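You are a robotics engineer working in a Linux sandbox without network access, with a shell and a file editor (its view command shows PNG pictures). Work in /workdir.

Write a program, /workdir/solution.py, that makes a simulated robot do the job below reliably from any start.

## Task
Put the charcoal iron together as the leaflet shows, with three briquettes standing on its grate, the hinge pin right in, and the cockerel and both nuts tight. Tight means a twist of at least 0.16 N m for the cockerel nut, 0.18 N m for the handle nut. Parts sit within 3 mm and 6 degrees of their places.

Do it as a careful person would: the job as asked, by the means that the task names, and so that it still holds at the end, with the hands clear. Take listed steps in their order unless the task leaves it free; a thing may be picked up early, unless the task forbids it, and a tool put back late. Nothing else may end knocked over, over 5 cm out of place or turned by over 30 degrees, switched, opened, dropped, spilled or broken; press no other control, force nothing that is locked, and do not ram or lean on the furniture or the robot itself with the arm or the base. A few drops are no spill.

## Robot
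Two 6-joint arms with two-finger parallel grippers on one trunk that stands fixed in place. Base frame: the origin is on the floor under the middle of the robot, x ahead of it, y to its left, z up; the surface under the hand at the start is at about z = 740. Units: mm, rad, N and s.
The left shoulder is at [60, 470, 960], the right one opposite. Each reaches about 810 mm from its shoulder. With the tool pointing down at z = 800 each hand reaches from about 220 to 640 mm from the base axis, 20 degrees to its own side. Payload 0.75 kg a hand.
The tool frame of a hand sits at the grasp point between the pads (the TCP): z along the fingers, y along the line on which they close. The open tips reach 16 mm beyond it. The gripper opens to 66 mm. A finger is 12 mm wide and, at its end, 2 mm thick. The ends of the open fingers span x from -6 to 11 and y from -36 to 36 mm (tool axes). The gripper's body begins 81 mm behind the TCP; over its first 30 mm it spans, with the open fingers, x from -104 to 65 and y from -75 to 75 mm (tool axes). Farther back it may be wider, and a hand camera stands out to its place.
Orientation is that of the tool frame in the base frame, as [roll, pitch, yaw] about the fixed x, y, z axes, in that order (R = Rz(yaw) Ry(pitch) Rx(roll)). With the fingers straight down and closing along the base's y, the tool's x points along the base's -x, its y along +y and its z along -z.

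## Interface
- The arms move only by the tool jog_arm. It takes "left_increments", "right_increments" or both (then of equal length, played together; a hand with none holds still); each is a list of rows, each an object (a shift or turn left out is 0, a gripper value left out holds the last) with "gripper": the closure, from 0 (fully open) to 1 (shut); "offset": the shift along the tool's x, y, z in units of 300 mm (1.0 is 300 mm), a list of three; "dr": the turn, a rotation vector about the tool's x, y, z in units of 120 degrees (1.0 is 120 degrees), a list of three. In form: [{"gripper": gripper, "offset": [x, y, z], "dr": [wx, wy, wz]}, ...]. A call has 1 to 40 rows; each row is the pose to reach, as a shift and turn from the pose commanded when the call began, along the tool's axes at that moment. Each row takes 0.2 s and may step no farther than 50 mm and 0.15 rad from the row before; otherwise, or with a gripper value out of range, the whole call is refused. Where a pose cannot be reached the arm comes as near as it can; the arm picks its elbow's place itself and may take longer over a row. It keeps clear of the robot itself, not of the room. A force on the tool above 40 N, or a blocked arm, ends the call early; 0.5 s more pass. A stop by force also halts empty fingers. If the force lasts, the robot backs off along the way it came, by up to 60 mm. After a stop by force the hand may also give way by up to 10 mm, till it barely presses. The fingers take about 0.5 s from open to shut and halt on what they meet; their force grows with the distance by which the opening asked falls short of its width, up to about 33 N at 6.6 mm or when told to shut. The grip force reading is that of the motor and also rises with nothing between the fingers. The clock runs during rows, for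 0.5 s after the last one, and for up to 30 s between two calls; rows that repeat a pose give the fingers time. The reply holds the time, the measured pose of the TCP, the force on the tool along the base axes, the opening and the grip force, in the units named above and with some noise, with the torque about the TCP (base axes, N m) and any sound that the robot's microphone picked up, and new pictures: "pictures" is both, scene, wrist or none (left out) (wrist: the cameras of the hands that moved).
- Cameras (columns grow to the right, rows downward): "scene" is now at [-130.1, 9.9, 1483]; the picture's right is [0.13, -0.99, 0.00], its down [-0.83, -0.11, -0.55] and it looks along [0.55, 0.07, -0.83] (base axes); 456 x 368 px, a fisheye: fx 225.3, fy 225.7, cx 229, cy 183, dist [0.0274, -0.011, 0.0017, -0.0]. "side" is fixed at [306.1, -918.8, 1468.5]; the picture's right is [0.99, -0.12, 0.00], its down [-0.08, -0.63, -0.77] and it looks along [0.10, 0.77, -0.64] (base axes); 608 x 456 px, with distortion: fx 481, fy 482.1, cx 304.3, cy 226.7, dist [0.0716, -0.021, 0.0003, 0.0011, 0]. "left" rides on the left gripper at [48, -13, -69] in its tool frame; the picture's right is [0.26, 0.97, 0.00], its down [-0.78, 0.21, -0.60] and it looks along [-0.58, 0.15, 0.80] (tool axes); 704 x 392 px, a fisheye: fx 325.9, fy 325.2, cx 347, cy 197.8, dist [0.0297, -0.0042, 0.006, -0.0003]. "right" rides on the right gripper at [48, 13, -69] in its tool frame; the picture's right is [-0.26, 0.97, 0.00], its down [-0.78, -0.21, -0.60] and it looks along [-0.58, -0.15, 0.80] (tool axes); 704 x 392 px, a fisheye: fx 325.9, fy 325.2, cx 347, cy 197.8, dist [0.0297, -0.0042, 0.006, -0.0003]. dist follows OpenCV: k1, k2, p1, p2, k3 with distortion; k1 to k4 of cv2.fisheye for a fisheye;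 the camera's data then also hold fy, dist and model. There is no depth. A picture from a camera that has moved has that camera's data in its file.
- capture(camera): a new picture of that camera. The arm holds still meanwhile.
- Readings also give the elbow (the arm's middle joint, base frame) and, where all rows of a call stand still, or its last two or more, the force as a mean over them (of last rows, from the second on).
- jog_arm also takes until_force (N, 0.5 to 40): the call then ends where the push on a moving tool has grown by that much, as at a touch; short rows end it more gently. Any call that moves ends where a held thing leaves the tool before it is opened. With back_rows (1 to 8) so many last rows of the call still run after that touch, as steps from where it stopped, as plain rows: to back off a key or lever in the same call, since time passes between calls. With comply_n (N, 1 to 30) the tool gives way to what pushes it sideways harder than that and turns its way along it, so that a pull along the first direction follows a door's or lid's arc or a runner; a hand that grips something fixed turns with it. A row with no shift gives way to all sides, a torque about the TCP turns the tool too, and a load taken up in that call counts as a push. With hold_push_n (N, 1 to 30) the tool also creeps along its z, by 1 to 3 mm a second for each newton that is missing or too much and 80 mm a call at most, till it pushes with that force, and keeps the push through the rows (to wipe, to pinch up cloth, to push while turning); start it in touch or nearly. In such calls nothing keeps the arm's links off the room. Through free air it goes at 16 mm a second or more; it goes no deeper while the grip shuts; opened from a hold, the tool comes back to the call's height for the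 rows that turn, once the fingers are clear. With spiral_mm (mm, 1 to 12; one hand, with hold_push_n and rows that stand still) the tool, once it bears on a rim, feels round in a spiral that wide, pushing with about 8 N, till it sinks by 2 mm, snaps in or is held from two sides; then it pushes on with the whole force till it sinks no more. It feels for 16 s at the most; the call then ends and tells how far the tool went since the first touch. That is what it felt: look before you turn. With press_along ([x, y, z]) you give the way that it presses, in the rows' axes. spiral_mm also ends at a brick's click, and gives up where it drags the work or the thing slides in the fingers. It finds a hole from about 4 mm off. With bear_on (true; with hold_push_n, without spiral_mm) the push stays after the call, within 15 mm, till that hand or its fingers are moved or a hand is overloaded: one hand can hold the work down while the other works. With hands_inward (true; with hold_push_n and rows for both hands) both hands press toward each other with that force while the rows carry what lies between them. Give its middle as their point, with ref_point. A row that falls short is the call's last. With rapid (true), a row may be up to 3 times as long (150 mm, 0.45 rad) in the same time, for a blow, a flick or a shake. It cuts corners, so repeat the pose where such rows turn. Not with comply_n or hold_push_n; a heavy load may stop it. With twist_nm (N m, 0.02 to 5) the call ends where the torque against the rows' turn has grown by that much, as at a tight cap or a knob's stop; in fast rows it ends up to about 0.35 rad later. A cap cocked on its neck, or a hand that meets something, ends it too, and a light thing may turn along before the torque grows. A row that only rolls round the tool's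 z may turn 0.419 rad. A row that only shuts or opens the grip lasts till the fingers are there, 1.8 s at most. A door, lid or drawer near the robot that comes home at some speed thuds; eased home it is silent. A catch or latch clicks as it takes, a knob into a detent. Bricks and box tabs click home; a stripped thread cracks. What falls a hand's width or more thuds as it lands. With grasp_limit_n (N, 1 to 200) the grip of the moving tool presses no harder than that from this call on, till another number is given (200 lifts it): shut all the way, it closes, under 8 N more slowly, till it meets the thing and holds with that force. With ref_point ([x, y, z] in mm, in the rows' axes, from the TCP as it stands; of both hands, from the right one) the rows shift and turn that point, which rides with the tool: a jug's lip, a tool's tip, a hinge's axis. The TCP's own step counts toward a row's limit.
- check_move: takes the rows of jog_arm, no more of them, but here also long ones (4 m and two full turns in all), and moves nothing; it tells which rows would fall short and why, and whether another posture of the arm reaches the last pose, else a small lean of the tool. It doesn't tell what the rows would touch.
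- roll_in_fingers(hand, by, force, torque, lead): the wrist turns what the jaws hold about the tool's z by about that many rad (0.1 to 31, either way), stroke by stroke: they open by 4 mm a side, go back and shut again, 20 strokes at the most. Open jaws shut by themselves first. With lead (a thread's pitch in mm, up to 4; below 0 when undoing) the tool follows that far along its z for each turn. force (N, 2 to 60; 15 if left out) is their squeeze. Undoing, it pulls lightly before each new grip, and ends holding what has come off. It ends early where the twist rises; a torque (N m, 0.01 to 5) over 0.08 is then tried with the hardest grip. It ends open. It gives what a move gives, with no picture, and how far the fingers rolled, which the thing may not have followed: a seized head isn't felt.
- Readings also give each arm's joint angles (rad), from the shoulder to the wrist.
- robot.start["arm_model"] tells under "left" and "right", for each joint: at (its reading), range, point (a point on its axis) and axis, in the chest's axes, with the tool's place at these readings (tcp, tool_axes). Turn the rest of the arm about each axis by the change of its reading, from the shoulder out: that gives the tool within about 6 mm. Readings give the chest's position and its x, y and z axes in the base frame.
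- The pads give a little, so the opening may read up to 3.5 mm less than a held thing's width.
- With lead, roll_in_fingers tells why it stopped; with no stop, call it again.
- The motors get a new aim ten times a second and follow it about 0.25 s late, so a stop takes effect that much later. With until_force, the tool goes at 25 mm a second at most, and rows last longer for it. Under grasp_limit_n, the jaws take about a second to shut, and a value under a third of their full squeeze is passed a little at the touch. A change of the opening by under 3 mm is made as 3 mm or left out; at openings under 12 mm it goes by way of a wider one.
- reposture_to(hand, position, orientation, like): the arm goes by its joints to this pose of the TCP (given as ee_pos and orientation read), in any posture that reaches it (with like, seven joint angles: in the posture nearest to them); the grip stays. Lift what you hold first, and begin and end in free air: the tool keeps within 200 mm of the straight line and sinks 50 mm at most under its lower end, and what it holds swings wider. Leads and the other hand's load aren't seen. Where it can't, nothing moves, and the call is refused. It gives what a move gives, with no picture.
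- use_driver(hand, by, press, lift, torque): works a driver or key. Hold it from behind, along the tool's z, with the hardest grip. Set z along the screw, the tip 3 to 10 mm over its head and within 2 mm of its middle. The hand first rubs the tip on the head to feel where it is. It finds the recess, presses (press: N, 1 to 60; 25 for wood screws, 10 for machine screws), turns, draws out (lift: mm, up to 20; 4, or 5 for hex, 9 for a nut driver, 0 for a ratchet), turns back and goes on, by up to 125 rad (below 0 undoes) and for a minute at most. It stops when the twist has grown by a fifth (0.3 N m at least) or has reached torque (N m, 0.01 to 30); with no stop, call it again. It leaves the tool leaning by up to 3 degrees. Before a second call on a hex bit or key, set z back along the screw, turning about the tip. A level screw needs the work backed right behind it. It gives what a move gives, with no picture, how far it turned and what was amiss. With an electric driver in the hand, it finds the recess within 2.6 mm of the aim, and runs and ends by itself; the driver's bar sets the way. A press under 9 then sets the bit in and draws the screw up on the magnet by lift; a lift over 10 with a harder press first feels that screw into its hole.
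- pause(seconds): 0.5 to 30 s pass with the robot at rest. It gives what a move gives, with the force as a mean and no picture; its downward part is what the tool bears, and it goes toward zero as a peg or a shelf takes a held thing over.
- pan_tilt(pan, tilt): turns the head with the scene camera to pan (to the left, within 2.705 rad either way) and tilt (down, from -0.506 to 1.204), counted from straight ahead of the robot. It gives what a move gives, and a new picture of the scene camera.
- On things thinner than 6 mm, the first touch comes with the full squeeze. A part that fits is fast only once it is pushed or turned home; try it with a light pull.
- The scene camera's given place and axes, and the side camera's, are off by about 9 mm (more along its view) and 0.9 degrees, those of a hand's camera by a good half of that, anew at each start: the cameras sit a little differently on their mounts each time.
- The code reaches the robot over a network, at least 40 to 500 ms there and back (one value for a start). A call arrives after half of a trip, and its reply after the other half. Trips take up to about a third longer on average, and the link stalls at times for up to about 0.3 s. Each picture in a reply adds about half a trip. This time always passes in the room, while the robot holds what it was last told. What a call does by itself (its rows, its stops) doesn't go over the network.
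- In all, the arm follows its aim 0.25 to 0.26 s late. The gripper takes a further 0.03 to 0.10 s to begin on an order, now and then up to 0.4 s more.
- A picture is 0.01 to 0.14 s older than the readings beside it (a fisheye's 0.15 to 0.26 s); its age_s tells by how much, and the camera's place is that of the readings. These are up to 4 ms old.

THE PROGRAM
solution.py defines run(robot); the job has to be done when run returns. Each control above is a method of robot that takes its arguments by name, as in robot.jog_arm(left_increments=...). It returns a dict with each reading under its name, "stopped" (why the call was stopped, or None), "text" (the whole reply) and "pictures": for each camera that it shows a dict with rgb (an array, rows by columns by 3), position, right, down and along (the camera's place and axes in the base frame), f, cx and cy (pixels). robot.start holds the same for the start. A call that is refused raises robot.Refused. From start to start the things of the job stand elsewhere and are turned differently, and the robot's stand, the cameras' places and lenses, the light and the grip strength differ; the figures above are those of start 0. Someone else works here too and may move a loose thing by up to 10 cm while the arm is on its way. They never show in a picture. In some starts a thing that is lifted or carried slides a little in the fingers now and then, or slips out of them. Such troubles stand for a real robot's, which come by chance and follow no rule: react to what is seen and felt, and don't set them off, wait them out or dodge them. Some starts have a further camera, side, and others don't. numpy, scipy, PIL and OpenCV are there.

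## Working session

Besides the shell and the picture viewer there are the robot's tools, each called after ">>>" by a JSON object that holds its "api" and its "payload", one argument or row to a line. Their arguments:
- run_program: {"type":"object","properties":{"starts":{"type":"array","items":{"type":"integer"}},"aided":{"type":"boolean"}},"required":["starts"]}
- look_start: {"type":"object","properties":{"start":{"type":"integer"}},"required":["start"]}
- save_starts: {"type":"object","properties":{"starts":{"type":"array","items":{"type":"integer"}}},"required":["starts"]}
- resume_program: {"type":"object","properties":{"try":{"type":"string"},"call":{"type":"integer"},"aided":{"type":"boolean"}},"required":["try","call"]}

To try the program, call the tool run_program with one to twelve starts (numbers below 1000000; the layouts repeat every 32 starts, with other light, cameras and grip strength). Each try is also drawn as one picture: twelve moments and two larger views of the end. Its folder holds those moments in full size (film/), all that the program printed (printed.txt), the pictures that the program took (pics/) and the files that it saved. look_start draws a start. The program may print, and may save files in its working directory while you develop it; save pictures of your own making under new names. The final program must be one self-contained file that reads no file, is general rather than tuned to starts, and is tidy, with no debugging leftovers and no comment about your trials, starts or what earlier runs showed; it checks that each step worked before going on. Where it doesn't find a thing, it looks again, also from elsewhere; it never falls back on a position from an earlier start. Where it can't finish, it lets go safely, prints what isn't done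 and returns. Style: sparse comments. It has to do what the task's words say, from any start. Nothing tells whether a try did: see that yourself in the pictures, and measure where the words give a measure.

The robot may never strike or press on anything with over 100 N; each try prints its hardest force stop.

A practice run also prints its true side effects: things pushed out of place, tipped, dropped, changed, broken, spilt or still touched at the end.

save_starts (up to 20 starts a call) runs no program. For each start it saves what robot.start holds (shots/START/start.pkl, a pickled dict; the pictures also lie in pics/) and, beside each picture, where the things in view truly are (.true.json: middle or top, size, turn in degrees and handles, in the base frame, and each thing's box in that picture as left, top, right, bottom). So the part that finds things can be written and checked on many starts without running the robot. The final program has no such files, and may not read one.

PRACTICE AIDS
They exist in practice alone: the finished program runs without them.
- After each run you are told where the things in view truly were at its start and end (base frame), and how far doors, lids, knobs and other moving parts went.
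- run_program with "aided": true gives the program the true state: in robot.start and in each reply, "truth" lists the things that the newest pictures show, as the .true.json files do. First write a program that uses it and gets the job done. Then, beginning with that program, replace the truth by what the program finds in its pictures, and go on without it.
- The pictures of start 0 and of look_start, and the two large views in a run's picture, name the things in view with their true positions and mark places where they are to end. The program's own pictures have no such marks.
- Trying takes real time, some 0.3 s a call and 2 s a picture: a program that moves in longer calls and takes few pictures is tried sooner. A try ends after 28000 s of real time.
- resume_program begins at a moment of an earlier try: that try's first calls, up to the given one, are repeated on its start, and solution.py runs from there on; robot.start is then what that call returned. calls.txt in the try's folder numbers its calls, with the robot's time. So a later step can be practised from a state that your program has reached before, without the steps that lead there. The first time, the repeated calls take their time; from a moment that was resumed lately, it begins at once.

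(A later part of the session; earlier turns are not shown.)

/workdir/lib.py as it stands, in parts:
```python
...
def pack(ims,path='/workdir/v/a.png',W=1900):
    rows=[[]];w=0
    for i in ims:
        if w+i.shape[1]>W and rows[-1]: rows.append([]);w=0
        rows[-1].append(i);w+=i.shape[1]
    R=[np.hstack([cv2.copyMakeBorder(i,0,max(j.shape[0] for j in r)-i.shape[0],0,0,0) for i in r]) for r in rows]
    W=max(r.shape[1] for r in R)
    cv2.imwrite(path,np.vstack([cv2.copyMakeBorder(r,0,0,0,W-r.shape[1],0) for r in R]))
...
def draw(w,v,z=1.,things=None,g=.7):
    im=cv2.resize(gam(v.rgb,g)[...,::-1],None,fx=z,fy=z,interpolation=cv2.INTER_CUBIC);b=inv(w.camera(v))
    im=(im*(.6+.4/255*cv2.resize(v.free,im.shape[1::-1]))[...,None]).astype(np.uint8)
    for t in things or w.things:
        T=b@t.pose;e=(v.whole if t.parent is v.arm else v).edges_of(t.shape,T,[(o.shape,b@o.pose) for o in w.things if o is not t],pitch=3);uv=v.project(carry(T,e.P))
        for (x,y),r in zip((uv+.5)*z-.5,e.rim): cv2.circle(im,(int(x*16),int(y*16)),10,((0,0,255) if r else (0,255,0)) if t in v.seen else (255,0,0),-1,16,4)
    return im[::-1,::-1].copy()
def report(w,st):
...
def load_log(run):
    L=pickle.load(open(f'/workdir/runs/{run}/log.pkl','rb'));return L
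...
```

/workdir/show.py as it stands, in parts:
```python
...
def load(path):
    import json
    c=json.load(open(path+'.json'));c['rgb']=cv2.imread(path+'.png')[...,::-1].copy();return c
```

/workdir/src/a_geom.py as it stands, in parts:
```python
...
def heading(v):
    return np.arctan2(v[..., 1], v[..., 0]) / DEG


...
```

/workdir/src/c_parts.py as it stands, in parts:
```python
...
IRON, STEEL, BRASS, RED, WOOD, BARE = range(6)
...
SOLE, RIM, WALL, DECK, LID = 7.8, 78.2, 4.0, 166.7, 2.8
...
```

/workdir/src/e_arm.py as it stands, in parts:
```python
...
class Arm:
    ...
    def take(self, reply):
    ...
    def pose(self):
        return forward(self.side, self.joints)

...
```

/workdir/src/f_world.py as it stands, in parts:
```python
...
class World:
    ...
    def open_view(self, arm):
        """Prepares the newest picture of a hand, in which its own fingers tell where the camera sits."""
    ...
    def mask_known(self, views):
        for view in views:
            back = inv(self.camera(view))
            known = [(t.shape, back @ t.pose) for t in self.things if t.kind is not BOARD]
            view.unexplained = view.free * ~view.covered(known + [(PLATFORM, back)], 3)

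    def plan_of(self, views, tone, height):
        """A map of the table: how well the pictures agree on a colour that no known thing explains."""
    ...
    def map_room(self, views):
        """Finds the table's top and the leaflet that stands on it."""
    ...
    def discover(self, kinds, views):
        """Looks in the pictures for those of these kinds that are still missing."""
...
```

```bash
cd /workdir; cat rec.py x2.py lib.py t6.py; cat x1.py
```

```text
import pickle,os,time
cv2.setNumThreads(1)
class Recorder:
    def __init__(s,robot,n=0):
        s.robot=robot;s.start=robot.start;s.Refused=robot.Refused;s.n=n;s.log=[];s.keep('start',{},robot.start)
    def keep(s,name,kw,r):
        r=dict(r);r['pictures']={k:{a:b for a,b in p.items() if a!='rgb'} for k,p in r.get('pictures',{}).items()}
        s.log.append(dict(n=s.n,name=name,kw=kw,reply=r))
    def __getattr__(s,name):
        def f(**kw):
            r=getattr(s.robot,name)(**kw);s.n+=1;s.keep(name,kw,r);return r
        return f
    def save(s): pickle.dump(s.log,open('log.pkl','wb'))
SURVEY=[(550,-570,1080,100,10,-60),(420,-440,1050,90,20,-120),(420,-370,1020,0,20,150),(310,-290,1110,10,20,120),(300,-150,1100,20,10,180),(480,-270,1080,-20,20,120),(580,-470,1040,-140,40,30)]
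def run(robot):
    robot=Recorder(robot);t0=time.time()
    try:
        arms=[Arm(robot,'left',0),Arm(robot,'right',12)]
        def go(a,p,**k):
            s=a.side;x,y,z,yaw,lean,to=p
            if not a.in_step: a.regain_step()
            a.follow(a.between(a.goal,a.solve(shift(x,y*s,z)@attitude(yaw*s,lean,to*s))[0],45),**k)
        for a in arms: go(a,(260,-500,1080,0,0,0))
        for a in arms:
            for p in SURVEY: go(a,p,rest=3,pictures='wrist')
            go(a,(260,-500,1080,0,0,0))
        print(round(time.time()-t0))
    finally: robot.save()
import pickle,json,glob,time,os,sys
from plot import plot,grid
for f in sorted(glob.glob('/workdir/src/*.py')): exec(compile(open(f).read(),f,'exec'))
np.set_printoptions(linewidth=200,suppress=True,precision=2)
TR=pickle.load(open('/workdir/truth0.pkl','rb'))
def gam(im,g=.6): return (255*(im/255.)**g).astype(np.uint8)
def pack(ims,path='/workdir/v/a.png',W=1900):
    rows=[[]];w=0
    for i in ims:
        if w+i.shape[1]>W and rows[-1]: rows.append([]);w=0
        rows[-1].append(i);w+=i.shape[1]
    R=[np.hstack([cv2.copyMakeBorder(i,0,max(j.shape[0] for j in r)-i.shape[0],0,0,0) for i in r]) for r in rows]
    W=max(r.shape[1] for r in R)
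    cv2.imwrite(path,np.vstack([cv2.copyMakeBorder(r,0,0,0,W-r.shape[1],0) for r in R]))
def rpose(r,h): return frame(r[h+'_ee_pos'],Rotation.from_euler('xyz',r[h+'_orientation']).as_matrix())
TN={'body':'charcoal iron body','lid':'iron lid','grate':'fire grate','briquette':'charcoal briquette','shutter':'air shutter','hinge pin':'hinge pin','cockerel':'cockerel nut','short sleeve':'short sleeve','long sleeve':'long sleeve','shield':'heat shield','handle':'wooden handle','nut':'handle nut'}
def draw(w,v,z=1.,things=None,g=.7):
    im=cv2.resize(gam(v.rgb,g)[...,::-1],None,fx=z,fy=z,interpolation=cv2.INTER_CUBIC);b=inv(w.camera(v))
    im=(im*(.6+.4/255*cv2.resize(v.free,im.shape[1::-1]))[...,None]).astype(np.uint8)
    for t in things or w.things:
        T=b@t.pose;e=(v.whole if t.parent is v.arm else v).edges_of(t.shape,T,[(o.shape,b@o.pose) for o in w.things if o is not t],pitch=3);uv=v.project(carry(T,e.P))
        for (x,y),r in zip((uv+.5)*z-.5,e.rim): cv2.circle(im,(int(x*16),int(y*16)),10,((0,0,255) if r else (0,255,0)) if t in v.seen else (255,0,0),-1,16,4)
    return im[::-1,::-1].copy()
def report(w,st):
    out=[]
    for k in [k for f in FAMILIES for k in f]:
        if len(w.all(k))<k.count: out.append(f'MISSING {k.name}')
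        for t in w.all(k):
            c=[np.array(x['centre']) for x in TR[st%32] if x['name']==TN.get(k.name)]
            if not c: continue
            d=min((t.centre-x for x in c),key=norm)
            out.append(f"{k.name[:5]}{getattr(t,'rating',0):.2f}"+(f' {np.round(d,0)}' if norm(d[:2])>2.5 or abs(d[2])>3 else ''))
    return ' '.join(out)
def survey_log(path):
    L=pickle.load(open(path,'rb'));w=World(SimpleNamespace(start=L[0]['reply']));V=[]
    for l in L:
        if l['tag']=='survey':
            a=w.arms[l['arm']=='right'];a.take(l['reply']);V.append(w.open_view(a))
    return w,V
def load_log(run):
    L=pickle.load(open(f'/workdir/runs/{run}/log.pkl','rb'));return L
def with_rgb(run,l):
    r=dict(l['reply']);r['pictures']={k:dict(p,rgb=cv2.imread(f"/workdir/runs/{run}/pics/{l['n']+(l['n']>0):03d}_{k}.png")[...,::-1].copy()) for k,p in r['pictures'].items()};return r
def survey_log(run,n=14):
    L=load_log(run);w=World(SimpleNamespace(start=L[0]['reply']));V=[]
    for l in L[1:]:
        for k in l['reply']['pictures']:
            if k in('left','right') and len(V)<n:
                a=w.arms[k=='right'];a.take(with_rgb(run,l));V.append(w.open_view(a))
    return w,V
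exec(open('/workdir/lib.py').read())
for p in sys.argv[1].split(','):
    st=int(p.split('start')[1]);DEBUG=len(sys.argv)>2
    t0=time.time();w,V=survey_log(f'runs/{p}/log.pkl')
    for f in FAMILIES[:3]: w.discover(f,V)
    w.map_room(V)
    for f in FAMILIES[3:]: w.discover(f,V)
    print(st,round(time.time()-t0),report(w,st),[(t.pose[:2,3],heading(t.pose[:,0]).round()) for t in w.all(LEAFLET)],GRID[w.inland>0].min(0)[:2])
print([(a.offsets/DEG,untwist(a.mount)[:3]) for a in w.arms]);pack([draw(w,v,.67) for v in V])

import pickle,os,time
def outlook(arm,target,distance,used):
    yaw,lean,toward=mesh(np.arange(-180,180,20),[12,25,38],np.arange(0,360,45))
    R=attitude(yaw,lean,toward)
    sight=(R@arm.mount)[:,:3,:3]@unit(np.array([0,.25,1]))
    T=frame(target-distance*sight-carry(R,arm.mount[:3,3]),R[:,:3,:3])
    q,slack=arm.solve(T)
    P=carry(T,np.r_[palm_shape(arm.side).corners,finger_shape(66).corners])
    ok=(slack>.15)&(P[...,2].min(1)>TABLE+150)&(P[...,0].max(1)<670)
    cost=4*(1+sight[:,2])+.25*norm(q-arm.joints,axis=1)+sum(np.exp(-((q[:,3:]-u[3:])**2).sum(1)/.3) for u in used)*.6
    i=np.argmin(np.where(ok,cost,99));return q[i] if ok[i] else None
def run(robot):
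    log=[];rng=np.random.default_rng(1)
    print(os.path.exists('/workdir/par.json'),os.getcwd(),os.cpu_count());t0=time.time()
    try:
        arms=[Arm(robot,'left',0),Arm(robot,'right',12)]
        for a in arms:
            a.regain_step()
            a.follow(a.between(a.aim,a.solve(shift(280,-a.side*480,1080)@attitude())[0],45))
        log.append(dict(tag='start',reply=robot.start))
        log.append(dict(tag='scene',reply=robot.capture(camera='scene')))
        for a in arms:
            used=[]
            for k,(x,y) in enumerate([(340,450),(340,240),(340,20),(520,-20),(600,130),(600,310),(600,480),(470,330)]):
                q=outlook(a,np.array([x,-a.side*y,TABLE]),330,used);used.append(q)
                r=a.follow(a.between(a.aim,q,45),opening=30 if k==1 else 66,rest=4,pictures='wrist')
                log.append(dict(tag='survey',arm=a.name,reply=r,aim=a.aim))
                if not a.in_step: print(r['text'][:300]);a.regain_step()
            if FINE:
              for k in range(3):
                while 1:
                    az=rng.uniform(-20,45)*a.side;r=rng.uniform(300,550)
                    T=frame(shoulder(a.side)*[1,1,0]+[r*np.cos(az*DEG),r*np.sin(az*DEG),905])@attitude(rng.uniform(-90,90),rng.choice([0,20]),az)
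                    if a.solve(T)[1]>.1 and T[0,3]<600:break
                q=a.solve(shift(z=40)@T)[0];a.sag=np.zeros(6)
                r=a.follow(a.between(a.aim,q,45),rest=3);log.append(dict(tag='far',arm=a.name,reply=r,aim=a.aim,want=q))
                for n in range(3):
                    r=a.play([a.aim]);log.append(dict(tag='still',arm=a.name,reply=r,aim=a.aim,want=q))
                for n in range(6):
                    r=a.play([a.aim+q-a.read],rest=2);log.append(dict(tag='fix',arm=a.name,reply=r,aim=a.aim,want=q))
                for z in range(36,-1,-4):
                    q2=a.solve(shift(z=z)@T)[0]
                    r=a.play(a.aim+np.outer([.5,1],(q2-q)+(.6*(q-a.read) if k else 0)),rest=2);q=q2;log.append(dict(tag='down',arm=a.name,reply=r,aim=a.aim,want=q))
            a.follow(a.between(a.aim,a.solve(shift(280,-a.side*480,1080)@attitude())[0],45))
        print(time.time()-t0)
    finally: pickle.dump(log,open('log.pkl','wb'))
```

```bash
cd /workdir; ls runs/012_start1 runs/012_start1/pics; cat runs/012_start18/calls.txt | cut -c1-200 | head -40; cat plot.py
```

```text
runs/012_start1:
calls.txt
film
film.png
log.pkl
pics
printed.txt
solution.py

runs/012_start1/pics:
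000_left.json
000_left.png
000_right.json
000_right.png
000_scene.json
000_scene.png
000_side.json
000_side.png
006_left.json
006_left.png
008_left.json
008_left.png
009_left.json
009_left.png
011_left.json
011_left.png
012_left.json
012_left.png
014_left.json
014_left.png
017_left.json
017_left.png
021_right.json
021_right.png
023_right.json
023_right.png
024_right.json
024_right.png
026_right.json
026_right.png
027_right.json
027_right.png
029_right.json
029_right.png
032_right.json
032_right.png
1 0.8 s reposture_to
2 2.1 s jog_arm
3 3.0 s reposture_to
4 6.3 s jog_arm
5 9.1 s jog_arm
6 10.1 s reposture_to
7 11.3 s jog_arm
8 12.3 s reposture_to
9 13.4 s jog_arm
10 14.4 s reposture_to
11 17.7 s jog_arm
12 20.3 s jog_arm
13 23.4 s jog_arm
14 28.7 s jog_arm
15 30.4 s jog_arm
16 34.3 s jog_arm
17 39.5 s jog_arm
18 42.3 s jog_arm
19 47.3 s jog_arm
20 49.9 s jog_arm
21 52.4 s jog_arm
22 55.6 s jog_arm
23 60.8 s jog_arm
24 62.4 s jog_arm
25 67.9 s jog_arm
26 70.5 s jog_arm
import numpy as np,cv2
COL=[(200,0,0),(0,0,220),(0,150,0),(0,150,200),(200,0,200),(120,120,0),(0,0,0)]
def plot(series,title='',w=420,h=300,dots=True):
    im=np.full((h,w,3),255,np.uint8)
    X=np.concatenate([np.asarray(s[0],float) for s in series]);Y=np.concatenate([np.asarray(s[1],float) for s in series])
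    x0,x1,y0,y1=X.min(),X.max()+1e-9,Y.min(),Y.max()+1e-9
    f=lambda x,y:(int(45+(x-x0)/(x1-x0)*(w-55)),int(h-20-(y-y0)/(y1-y0)*(h-40)))
    for t in np.linspace(0,1,5):
        x=x0+t*(x1-x0);y=y0+t*(y1-y0)
        cv2.line(im,f(x,y0),f(x,y1),(225,)*3);cv2.line(im,f(x0,y),f(x1,y),(225,)*3)
        cv2.putText(im,'%.3g'%x,(f(x,y0)[0]-15,h-5),0,.38,(0,0,0));cv2.putText(im,'%.3g'%y,(2,f(x0,y)[1]),0,.38,(0,0,0))
    for i,s in enumerate(series):
        P=[f(a,b) for a,b in zip(s[0],s[1])]
        if len(s)<3:
            for a,b in zip(P,P[1:]): cv2.line(im,a,b,COL[i%7],1,16)
        if dots:
            for a in P: cv2.circle(im,a,2,COL[i%7],-1)
    cv2.putText(im,title,(50,13),0,.45,(0,0,0));return im
def grid(ims,n,path=None):
    H=max(i.shape[0] for i in ims);W=max(i.shape[1] for i in ims)
    ims=[cv2.copyMakeBorder(i,0,H-i.shape[0],0,W-i.shape[1],0) for i in ims]
    while len(ims)%n: ims.append(np.zeros_like(ims[0]))
    g=np.vstack([np.hstack(ims[i:i+n]) for i in range(0,len(ims),n)])
    if path: cv2.imwrite(path,g)
    return g
```

View /workdir/start0/pics/000_scene.png

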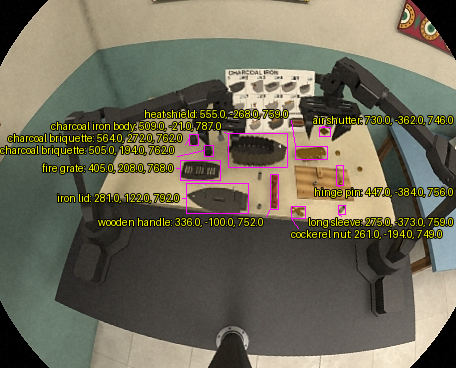

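View /workdir/start0/pics/000_side.png

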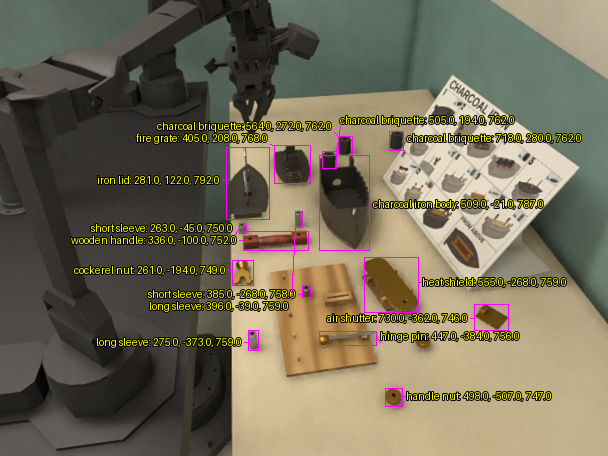

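```bash
cd /workdir; python - <<'E'
import re
s=open('lib.py').read()
i=s.index('def survey_log(path)')
s=s[:i]+'''def load_log(run):
    L=pickle.load(open(f'/workdir/runs/{run}/log.pkl','rb'))
    fs={k:sorted(glob.glob(f'/workdir/runs/{run}/pics/*_{k}.png')) for k in('left','right','scene','side')}
    for l in L:
        for k,p in l['reply']['pictures'].items(): p['file']=fs[k].pop(0) if fs[k] else None
    return L
def with_rgb(l):
    r=dict(l['reply']);r['pictures']={k:dict(p,rgb=cv2.imread(p['file'])[...,::-1].copy()) for k,p in r['pictures'].items()};return r
def survey_log(run,n=14):
    L=load_log(run);w=World(SimpleNamespace(start=L[0]['reply']));V=[]
    for l in L[1:]:
        for k in l['reply']['pictures']:
            if k in('left','right') and len(V)<n:
                a=w.arms[k=='right'];a.take(with_rgb(l));V.append(w.open_view(a))
    return w,V
'''
open('lib.py','w').write(s)
exec(s)
L=load_log('012_start18')
for l in L[4:11]: print(l['n'],l['name'],l['reply']['stopped'],l['reply']['text'][:300].replace('\n',' | '))
E
```

```text
4 jog_arm None time: 6.3 | left_ee_pos: [259.7, 499.4, 1084.5] | left_orientation: [3.14, 0.012, 3.14] | left_wrist_force: [0.5, 0.0, -3.0] | left_ft_torque: [0.0, -0.14, 0.01] | left_finger_gap: 66.0 | left_gripper_force: 0.1 | left_joint angles: [-0.147, -0.525, 0.0, 1.979, 0.0, 1.674, -0.148] | left_elbow: [-37.9, 456.0, 1249.
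5 jog_arm stopped in row 11 (left hand): the arm was blocked (upper arm on something outside); the commanded pose is now the measured one time: 9.1 | left_ee_pos: [390.8, 535.1, 1120.0] | left_orientation: [3.035, -0.018, 2.363] | left_wrist_force: [-1.4, 0.8, 2.0] | left_ft_torque: [0.05, -0.13, -0.03] | left_finger_gap: 66.0 | left_gripper_force: 0.1 | left_joint angles: [-0.148, -0.108, 0.0, 1.499, -0.079, 1.676, -0.939] | left_elbow: [86.0, 474.0
6 reposture_to None time: 10.1 | left_ee_pos: [389.3, 534.8, 1120.2] | left_orientation: [3.041, -0.021, 2.363] | left_wrist_force: [-4.1, 0.3, -3.0] | left_ft_torque: [-0.08, 0.18, 0.0] | left_finger_gap: 66.0 | left_gripper_force: 0.0 | left_joint angles: [-0.148, -0.108, 0.0, 1.497, -0.079, 1.682, -0.939] | left_elbow: [86.0, 474.0
7 jog_arm stopped in row 3 (left hand): the arm was blocked (upper arm on something outside); the commanded pose is now the measured one time: 11.3 | left_ee_pos: [390.7, 534.2, 1120.2] | left_orientation: [3.032, -0.026, 2.333] | left_wrist_force: [0.9, 0.4, 0.9] | left_ft_torque: [0.03, -0.11, -0.01] | left_finger_gap: 66.0 | left_gripper_force: 0.1 | left_joint angles: [-0.141, -0.11, 0.0, 1.499, -0.086, 1.677, -0.963] | left_elbow: [86.0, 474.0,
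8 reposture_to None time: 12.3 | left_ee_pos: [390.5, 534.1, 1120.2] | left_orientation: [3.032, -0.026, 2.333] | left_wrist_force: [-5.1, -0.4, -4.6] | left_ft_torque: [0.12, -0.21, -0.04] | left_finger_gap: 66.0 | left_gripper_force: 0.1 | left_joint angles: [-0.141, -0.11, 0.0, 1.499, -0.086, 1.677, -0.963] | left_elbow: [86.0, 474
9 jog_arm stopped in row 3 (left hand): the arm was blocked (upper arm on something outside); the commanded pose is now the measured one time: 13.4 | left_ee_pos: [391.6, 532.0, 1120.0] | left_orientation: [3.033, -0.014, 2.368] | left_wrist_force: [2.0, -0.7, 0.7] | left_ft_torque: [0.04, 0.06, 0.02] | left_finger_gap: 66.0 | left_gripper_force: 0.1 | left_joint angles: [-0.14, -0.108, 0.0, 1.499, -0.077, 1.676, -0.925] | left_elbow: [86.0, 474.0, 
10 reposture_to None time: 14.4 | left_ee_pos: [391.6, 532.0, 1120.1] | left_orientation: [3.033, -0.014, 2.368] | left_wrist_force: [-4.4, -0.4, -3.9] | left_ft_torque: [0.07, -0.2, 0.0] | left_finger_gap: 66.0 | left_gripper_force: 0.1 | left_joint angles: [-0.14, -0.11, 0.0, 1.499, -0.077, 1.676, -0.925] | left_elbow: [86.0, 474.0, 
```

```bash
cd /workdir; ls runs/012_start18/film; cat runs/012_start18/printed.txt; python - <<'E'
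exec(open('lib.py').read())
L=load_log('012_start18')
for l in L[4:16]:
    r=l['reply'];print(l['n'],l['name'],r['stopped'],r['left_ee_pos'],r['left_joint angles'],r['left_elbow'])
ims=[cv2.resize(cv2.imread(f),None,fx=1.4,fy=1.4) for f in sorted(glob.glob('runs/012_start18/pics/000_s*.png'))]+[cv2.imread(f) for f in sorted(glob.glob('runs/012_start18/film/*'))[:3]]
pack(ims)
E
```

```text
00_0s.png
01_6s.png
02_12s.png
03_18s.png
04_23s.png
05_29s.png
06_40s.png
07_47s.png
08_52s.png
09_61s.png
10_68s.png
11_71s.png
117
4 jog_arm None [259.7, 499.4, 1084.5] [-0.147, -0.525, 0.0, 1.979, 0.0, 1.674, -0.148] [-37.9, 456.0, 1249.0]
5 jog_arm stopped in row 11 (left hand): the arm was blocked (upper arm on something outside); the commanded pose is now the measured one [390.8, 535.1, 1120.0] [-0.148, -0.108, 0.0, 1.499, -0.079, 1.676, -0.939] [86.0, 474.0, 1265.0]
6 reposture_to None [389.3, 534.8, 1120.2] [-0.148, -0.108, 0.0, 1.497, -0.079, 1.682, -0.939] [86.0, 474.0, 1265.0]
7 jog_arm stopped in row 3 (left hand): the arm was blocked (upper arm on something outside); the commanded pose is now the measured one [390.7, 534.2, 1120.2] [-0.141, -0.11, 0.0, 1.499, -0.086, 1.677, -0.963] [86.0, 474.0, 1265.0]
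8 reposture_to None [390.5, 534.1, 1120.2] [-0.141, -0.11, 0.0, 1.499, -0.086, 1.677, -0.963] [86.0, 474.0, 1265.0]
9 jog_arm stopped in row 3 (left hand): the arm was blocked (upper arm on something outside); the commanded pose is now the measured one [391.6, 532.0, 1120.0] [-0.14, -0.108, 0.0, 1.499, -0.077, 1.676, -0.925] [86.0, 474.0, 1265.0]
10 reposture_to None [391.6, 532.0, 1120.1] [-0.14, -0.11, 0.0, 1.499, -0.077, 1.676, -0.925] [86.0, 474.0, 1265.0]
11 jog_arm None [310.0, 290.7, 1113.0] [0.401, -0.169, 0.0, 1.621, 0.347, 1.712, 0.272] [68.0, 467.0, 1266.1]
12 jog_arm None [300.9, 149.4, 1102.1] [0.86, 0.239, 0.0, 1.126, 0.138, 1.887, 0.552] [144.1, 371.9, 1237.0]
13 jog_arm None [480.5, 272.2, 1079.8] [0.297, 0.438, 0.0, 0.929, 0.351, 1.838, 0.726] [233.0, 417.0, 1207.0]
14 jog_arm None [578.9, 455.3, 1039.3] [-0.131, 0.218, 0.0, 1.501, 0.531, 0.956, 1.993] [182.0, 486.0, 1239.9]
15 jog_arm None [579.7, 470.6, 1037.5] [-0.155, 0.202, 0.0, 1.538, 0.536, 0.902, 2.053] [176.8, 488.0, 1242.0]
```

View /workdir/v/a.png

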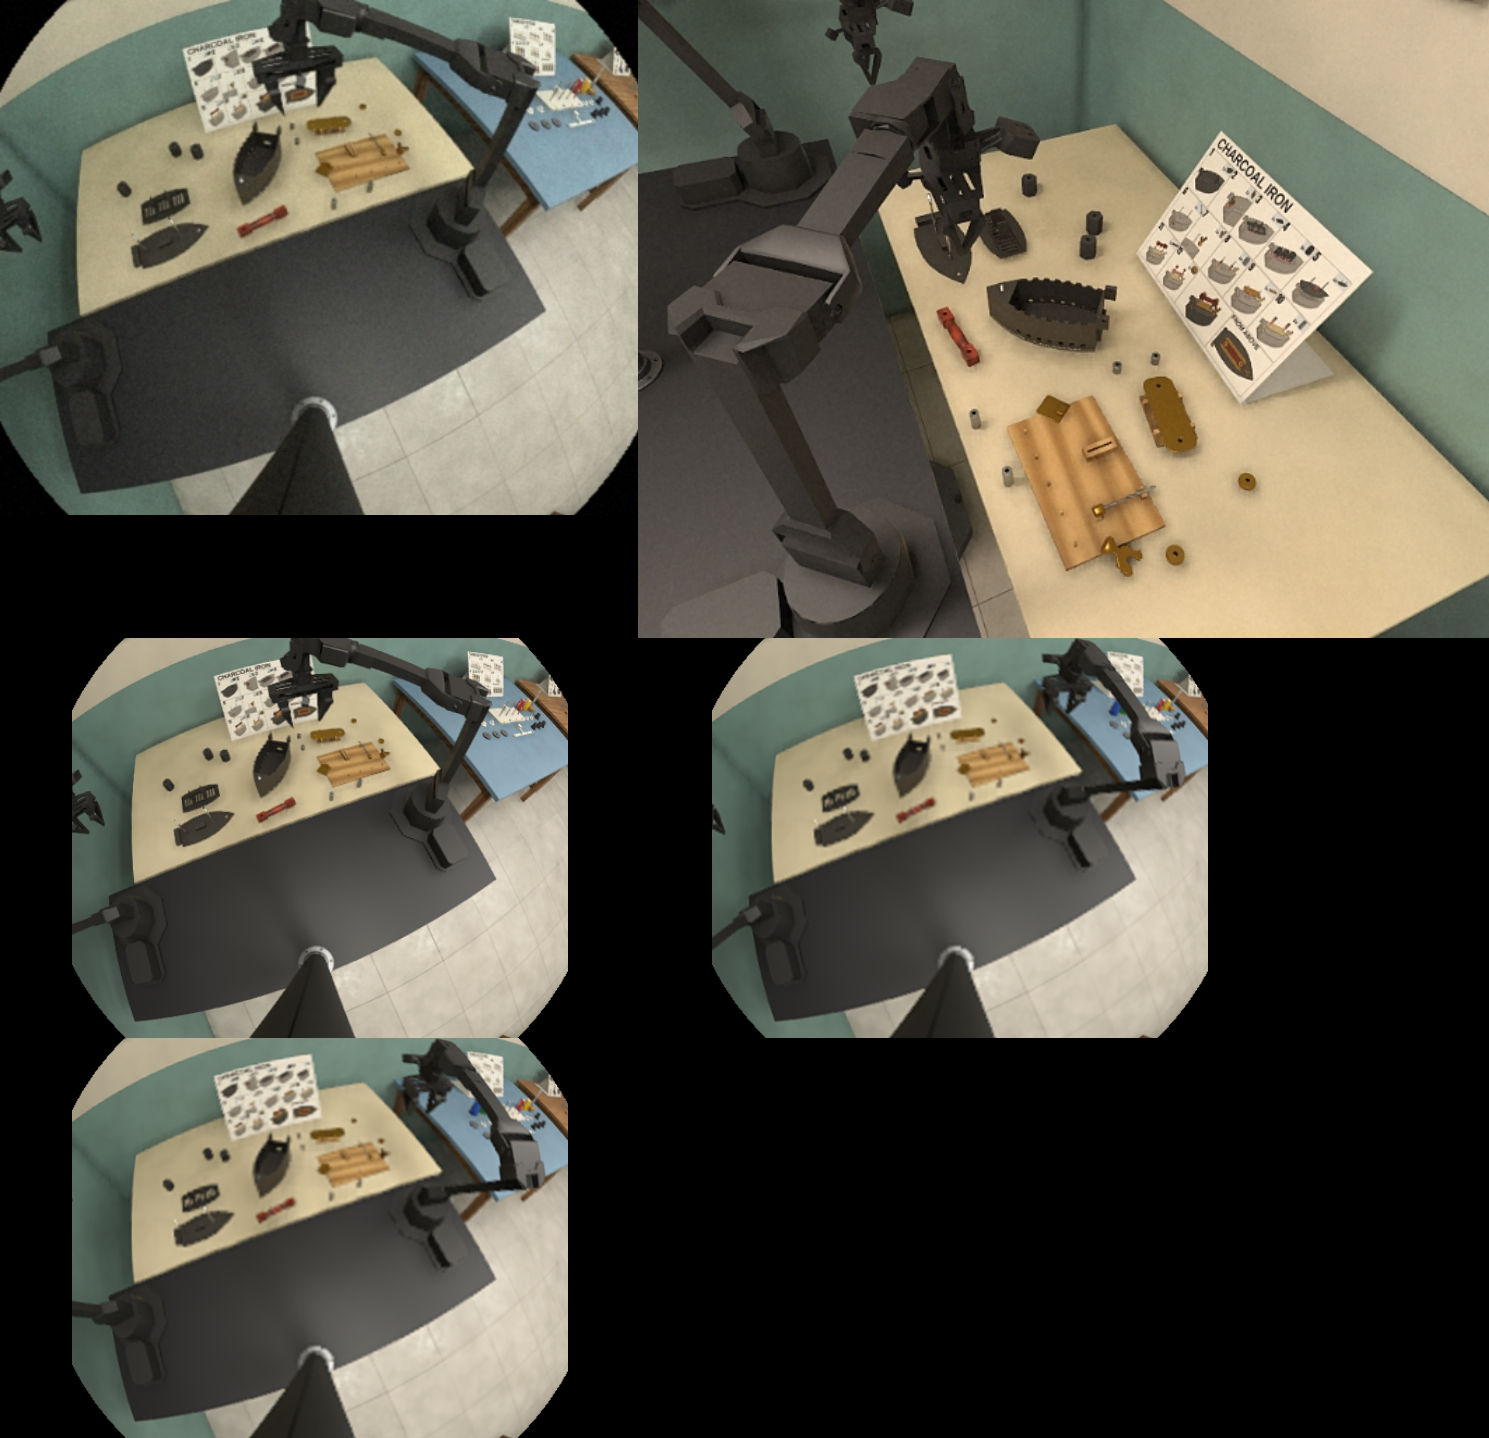

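```bash
cd /workdir
cat > t6.py <<'E'
exec(open('/workdir/lib.py').read())
cv2.setNumThreads(1)
for p in sys.argv[1].split(','):
    st=int(p.split('start')[1]);DEBUG=len(sys.argv)>2
    t0=time.time();w,V=survey_log(p)
    for f in FAMILIES[:3]: w.discover(f,V)
    w.map_room(V)
    for f in FAMILIES[3:]: w.discover(f,V)
    print(st,round(time.time()-t0),report(w,st),[(t.pose[:2,3].round(),heading(t.pose[:,0]).round().item()) for t in w.all(LEAFLET)],GRID[w.inland>0].min(0)[:2],GRID[w.inland>0].max(0)[1],flush=True)
    pack([draw(w,v,.67) for v in V],f'v/s{st}.png')
E
export OMP_NUM_THREADS=1 OPENBLAS_NUM_THREADS=1
(python t6.py 012_start1,012_start2,012_start4,012_start5,012_start6,012_start8 > /tmp/a.txt &  python t6.py 012_start9,012_start12,012_start15,012_start18,012_start23,012_start27 > /tmp/b.txt; wait); cat /tmp/a.txt /tmp/b.txt
python - <<'E'
import pickle,numpy as np
TR=pickle.load(open('truth0.pkl','rb'))
import collections
d=collections.defaultdict(list)
for s in range(32):
    for x in TR[s]: d[x['name']].append(x['centre'])
for k,v in d.items(): print(k,len(v),np.min(v,0),np.max(v,0))
E
```

```text
1 28 MISSING handle body0.49 [ 7. -4.  0.] lid0.51 [ 9. -3. -1.] grate0.51 [ 9. -5. -0.] shiel0.67 [ 3. -5.  0.] briqu0.74 [11. -7. -0.] briqu0.74 [10. -6.  0.] briqu0.74 [10. -6. -0.] MISSING hinge pin cocke0.58 [ 4. -3.  1.] shutt0.68 [ 6. -5.  0.] nut0.69 [133. -37.   0.] nut0.72 [ 2. -4.  1.] MISSING short sleeve short0.50 [ 2. -1.  0.] long 0.46 [ 5. -3.  0.] long 0.51 [ 5. -3. -1.] [(array([690.,  40.]), 0.0)] [ 243. -648.] 639.0
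2 26 handl0.63 [-3.  2. -0.] body0.49 [-3.  2.  1.] lid0.51 [-4.  2. -1.] grate0.51 [-4.  2. -0.] shiel0.71 briqu0.74 [-3.  3.  0.] briqu0.74 [-4.  2.  0.] briqu0.79 [-5.  3. -0.] MISSING hinge pin cocke0.54 [-2.  1. -1.] shutt0.68 [-1.  3.  0.] nut0.79 [120. -39.   1.] nut0.72 MISSING short sleeve short0.48 [-3.  1.  0.] MISSING long sleeve long 0.53 [(array([695., -10.]), 2.0)] [ 237. -642.] 645.0
4 22 handl0.61 body0.50 [-1.  2.  0.] MISSING lid grate0.53 [-2.  4. -0.] shiel0.71 [0. 3. 1.] briqu0.78 [-2.  4. -0.] briqu0.79 [-2.  4. -0.] briqu0.81 [-3.  5. -0.] MISSING hinge pin cocke0.51 [-0.  3. -0.] shutt0.69 [0. 3. 0.] nut0.75 [111.  61.   1.] nut0.71 [2. 2. 1.] MISSING short sleeve short0.57 MISSING long sleeve long 0.43 [(array([695., -70.]), 2.0)] [ 240. -642.] 645.0
5 15 MISSING handle body0.55 [-7.  1.  0.] lid0.58 [-7.  0. -1.] grate0.55 [-7.  0. -0.] shiel0.70 [-8.  0. -0.] briqu0.81 [-6.  0.  0.] briqu0.79 [-7.  0.  0.] briqu0.83 [-7.  1.  0.] MISSING hinge pin cocke0.55 [-8.  1.  1.] shutt0.70 [-8.  1.  0.] nut0.74 [-40. -81.   0.] nut0.75 [-7.  1.  0.] short0.48 [-8.  0. -0.] short0.53 [-8.  2. -0.] MISSING long sleeve long 0.53 [-8.  1.  0.] [(array([695., -10.]), -4.0)] [ 234. -594.] 687.0
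6 24 handl0.65 [-1. -3. -0.] body0.50 [-1. -4.  0.] MISSING lid grate0.53 [ 0. -3. -0.] shiel0.70 [-2. -4.  0.] briqu0.77 [ 2. -4.  0.] briqu0.79 [ 1. -5.  0.] briqu0.77 [-0. -4.  0.] MISSING hinge pin cocke0.54 [-3. -5. -0.] shutt0.75 [-4. -4.  0.] nut0.78 [-4. -5.  0.] nut0.77 [ 17. 107.   0.] MISSING short sleeve short0.51 [-2. -4. -0.] MISSING long sleeve [(array([750.,  90.]), 4.0)] [ 288. -597.] 687.0
8 35 handl0.64 body0.52 [-2.  4.  0.] lid0.61 [-4.  3. -1.] grate0.50 [-4.  4. -0.] shiel0.72 [3. 4. 0.] briqu0.83 [-2.  6. -0.] briqu0.82 [-3.  8. -0.] briqu0.81 [-1.  5. -0.] hinge0.55 [4. 3. 1.] cocke0.62 [ 4.  2. -0.] shutt0.73 [1. 4. 0.] nut0.74 [5. 3. 0.] nut0.77 [98. 34.  0.] short0.55 [2. 3. 1.] short0.54 [-161.  426.   -2.] long 0.50 [-183.  370.  -11.] long 0.46 [ 119. -119.  -11.] [(array([660.,  60.]), -8.0)] [ 237. -540.] 687.0
9 24 handl0.68 [ 3.  1. -0.] body0.49 [4. 1. 0.] MISSING lid MISSING grate shiel0.73 [ 4.  0. -0.] briqu0.78 [ 4.  2. -0.] briqu0.77 [ 3.  3. -0.] briqu0.74 [ 4.  1. -0.] MISSING hinge pin cocke0.65 [ 3.  1. -1.] shutt0.72 [4. 0. 0.] nut0.80 [438. 142.   0.] nut0.73 [ 4. -1.  0.] MISSING short sleeve short0.55 [4. 1. 0.] MISSING long sleeve long 0.54 [4. 0. 0.] [(array([680., -40.]), 0.0)] [ 246. -642.] 645.0
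12 19 MISSING handle body0.55 [ 2. -4.  0.] lid0.58 [ 2. -2. -1.] grate0.58 [ 2. -3. -0.] shiel0.73 [ 1. -4. -0.] briqu0.81 [ 3. -3.  0.] briqu0.80 [ 3. -3.  0.] briqu0.79 [ 2. -4.  0.] MISSING hinge pin cocke0.60 [-0. -4. -0.] shutt0.76 [-0. -3.  0.] nut0.74 [  4. 112.   0.] nut0.75 [-1. -3.  0.] MISSING short sleeve short0.54 [-0. -3. -0.] MISSING long sleeve long 0.55 [ 1. -4.  0.] [(array([710., -30.]), 2.0)] [ 291. -645.] 639.0
15 18 MISSING handle body0.55 lid0.60 grate0.49 [-3.  2.  0.] shiel0.73 briqu0.82 [-1.  2. -0.] briqu0.82 briqu0.82 [-2.  3. -0.] hinge0.51 cocke0.56 [ 2.  1. -0.] shutt0.71 nut0.78 [158.  12.   0.] nut0.71 MISSING short sleeve short0.55 MISSING long sleeve [(array([660.,  60.]), -2.0)] [ 240. -540.] 687.0
18 16 handl0.70 [ 3. -2. -1.] body0.57 [ 2. -3.  0.] lid0.51 [ 4. -1. -1.] grate0.52 [ 5. -1. -0.] shiel0.74 [ 0. -4. -1.] briqu0.70 [ 5. -5.  0.] briqu0.66 [ 5. -4.  0.] briqu0.69 [ 6. -2.  0.] hinge0.53 [-1. -4.  1.] cocke0.57 [-2. -3. -1.] shutt0.73 [ 1. -3. -0.] nut0.74 [-2. -3.  0.] nut0.79 [158.  48.   0.] MISSING short sleeve short0.54 [ 1. -5. -0.] long 0.46 [ 1. -3.  0.] long 0.48 [-0. -3. -0.] [(array([ 710., -190.]), -4.0)] [ 240. -690.] 543.0
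23 18 MISSING handle body0.58 [ 2. -7.  1.] lid0.58 [ 5. -4. -1.] grate0.58 [ 5. -6. -0.] shiel0.71 [-1. -8. -0.] briqu0.79 [ 4. -7.  0.] briqu0.75 [ 3. -6.  0.] briqu0.81 [ 7. -6. -0.] MISSING hinge pin cocke0.59 [-5. -4. -1.] shutt0.62 [-0. -6. -0.] nut0.80 [ -3. -10.   0.] nut0.78 [ -63. -105.    0.] short0.51 [-4. -5. -0.] short0.54 [ 1. -6.  0.] long 0.53 [-1. -5.  0.] long 0.57 [-2. -6. -0.] [(array([685., -60.]), 0.0)] [ 237. -690.] 588.0
27 22 handl0.60 [ 2.  7. -1.] body0.48 [3. 8. 0.] lid0.63 [-1.  7. -1.] grate0.53 [-1.  8. -0.] shiel0.71 [6. 8. 1.] briqu0.79 [2. 9. 0.] briqu0.80 [-1. 10. -0.] briqu0.82 [-2.  9. -0.] hinge0.46 [6. 6. 1.] cocke0.52 [ 9.  5. -1.] shutt0.64 [4. 5. 0.] nut0.78 [62. 67.  1.] nut0.74 [8. 8. 1.] MISSING short sleeve MISSING long sleeve long 0.52 [5. 5. 1.] [(array([780.,  90.]), 0.0)] [ 288. -537.] 687.0
charcoal iron body 32 [390. -93. 787.] [615. 232. 787.]
air shutter 32 [ 248. -526.  746.] [730.  75. 754.]
fire grate 32 [405. 186. 768.] [556. 464. 768.]
charcoal briquette 96 [438.  20. 762.] [748. 575. 762.]
iron lid 32 [273. 122. 792.] [390. 467. 792.]
hinge pin 32 [ 338. -470.  756.] [ 484. -255.  756.]
heat shield 32 [ 486. -437.  759.] [ 680. -140.  759.]
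wooden handle 32 [ 279. -149.  752.] [619. 203. 752.]
short sleeve 64 [ 263. -552.  747.] [654. 104. 758.]
long sleeve 64 [ 262. -550.  747.] [786.  74. 767.]
cockerel nut 32 [ 261. -629.  749.] [ 450. -134.  758.]
handle nut 32 [ 296. -568.  747.] [ 683. -347.  747.]
```

View /workdir/v/s12.png

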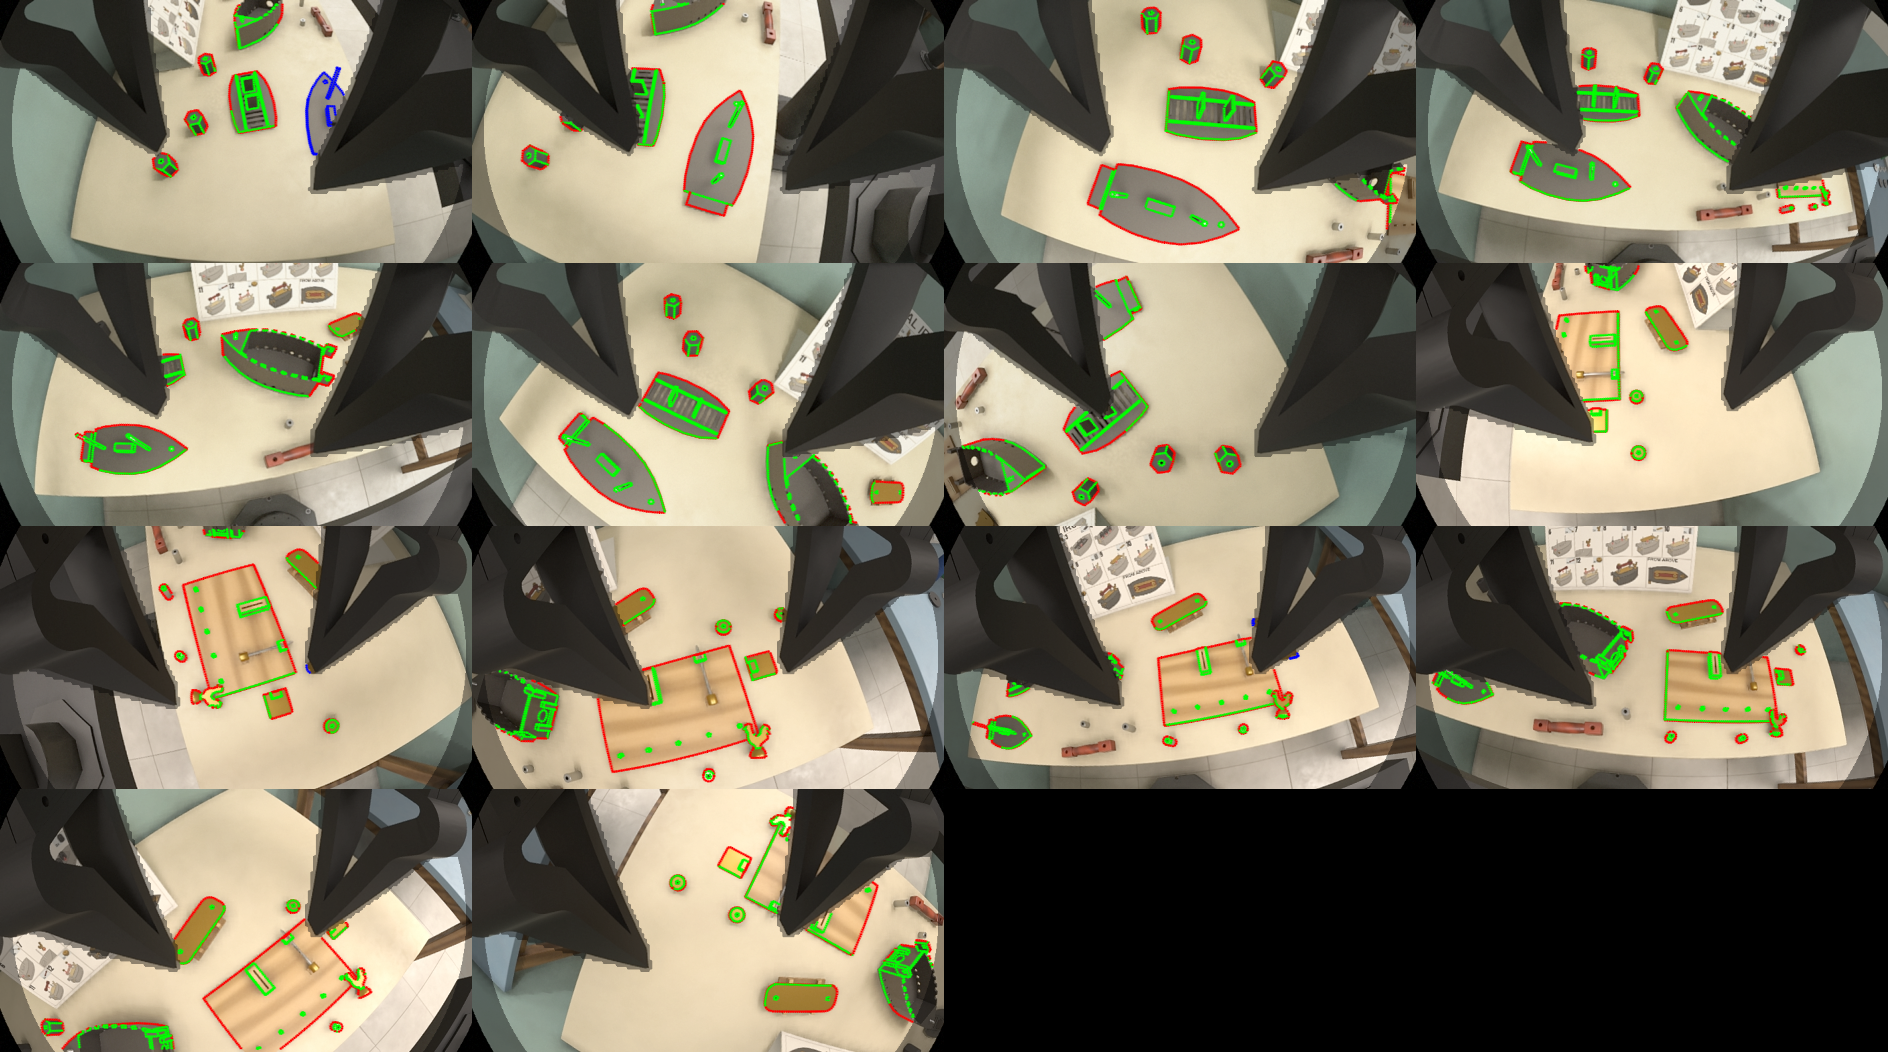

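```bash
cd /workdir; python - <<'E'
import pickle
TR=pickle.load(open('truth0.pkl','rb'))
for x in TR[12]: print(x['name'],x['centre'])
E
OMP_NUM_THREADS=1 python t6.py 012_start12 d | cut -c1-150
```

```text
charcoal iron body [523.0, 26.0, 787.0]
air shutter [471.0, -469.0, 746.0]
fire grate [556.0, 311.0, 768.0]
charcoal briquette [730.0, 468.0, 762.0]
charcoal briquette [672.0, 374.0, 762.0]
charcoal briquette [663.0, 202.0, 762.0]
iron lid [381.0, 356.0, 792.0]
hinge pin [481.0, -370.0, 756.0]
heat shield [637.0, -243.0, 759.0]
wooden handle [322.0, 16.0, 752.0]
short sleeve [323.0, -332.0, 750.0]
long sleeve [362.0, -100.0, 759.0]
short sleeve [384.0, 24.0, 750.0]
long sleeve [322.0, -186.0, 759.0]
cockerel nut [354.0, -419.0, 752.0]
handle nut [551.0, -541.0, 747.0]
    [525.  27. 770.] 123 body 0.78 [523.74  23.91 787.49] 0.55
    [525.  27. 770.] 123 body 0.57 [524.95  19.48 787.51] 0.55
    [543. 333. 770.] 79 grate 0.78 [557.64 305.63 767.89] 0.58
    [543. 333. 770.] 79 grate 0.64 [557.65 305.95 767.9 ] 0.58
    [384. 429. 770.] 61 lid 0.39 [382.32 352.53 791.18] 0.58
    [384. 429. 770.] 61 lid 0.34 [382.17 352.7  791.19] 0.58
    [ 438. -276.  752.] 144 board 0.75 [ 439.33 -303.77  751.89] 0.61
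    [ 438. -276.  752.] 144 board 0.75 [ 439.35 -303.88  751.89] 0.66
    [ 438. -276.  752.] 144 board 0.68 [ 439.19 -303.84  751.88] 0.66
    [ 630. -219.  752.] 53 shield 0.97 [ 637.05 -246.9   758.92] 0.73
    [ 630. -219.  752.] 53 shield 0.96 [ 637.16 -246.85  758.82] 0.73
    [672. 372. 770.] 35 briquette 0.84 [674.58 370.14 762.04] 0.81
    [672. 372. 770.] 35 briquette 0.84 [674.52 370.26 762.04] 0.81
    [732. 465. 770.] 34 briquette 0.88 [733.23 464.62 762.03] 0.8
    [732. 465. 770.] 34 briquette 0.76 [733.26 464.59 762.03] 0.8
    [660. 204. 770.] 32 briquette 0.8 [664.49 198.19 762.03] 0.78
    [660. 204. 770.] 32 briquette 0.79 [664.46 198.15 762.03] 0.79
    [ 468. -471.  752.] 34 shutter 0.93 [ 470.81 -472.59  746.1 ] 0.76
    [ 555. -429.  752.] 16 nut 0.97 [ 554.66 -429.17  747.48] 0.74
    [ 354. -423.  752.] 15 cockerel 0.85 [ 353.58 -422.87  751.73] 0.6
    [ 549. -543.  752.] 15 nut 0.94 [ 550.11 -544.06  747.33] 0.75
    [ 321. -336.  752.] 13 short sleeve 0.72 [ 322.82 -335.09  749.99] 0.54
    [ 327. -189.  752.] 10 long sleeve 0.66 [ 322.84 -189.59  759.05] 0.55
12 15 MISSING handle body0.55 [ 2. -4.  0.] lid0.58 [ 2. -2. -1.] grate0.58 [ 2. -3. -0.] shiel0.73 [ 1. -4. -0.] briqu0.81 [ 3. -3.  0.] briqu0.80 [ 
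```

```bash
cd /workdir; cat > t7.py <<'E'
exec(open('/workdir/lib.py').read())
ims=[]
for p in sys.argv[1].split(','):
    w,V=survey_log(p)
    for f in FAMILIES[1:5]: w.discover(f,V)
    w.map_room(V);w.mask_known(V)
    m=lambda t,h:w.plan_of(V,t,h)
    ims+=[cv2.resize(np.dstack(x).transpose(1,0,2)[::-1,::-1],None,fx=1.35,fy=1.35) for x in([m(STEEL,12),m(BRASS,12),m(RED,12)],[m(BARE,6),m(BARE,6),m(WOOD,12)],[m(IRON,12)]*3)]
pack(ims)
E
OMP_NUM_THREADS=1 python t7.py 012_start12,012_start1,012_start6,012_start9
```

```text
(no output)
```

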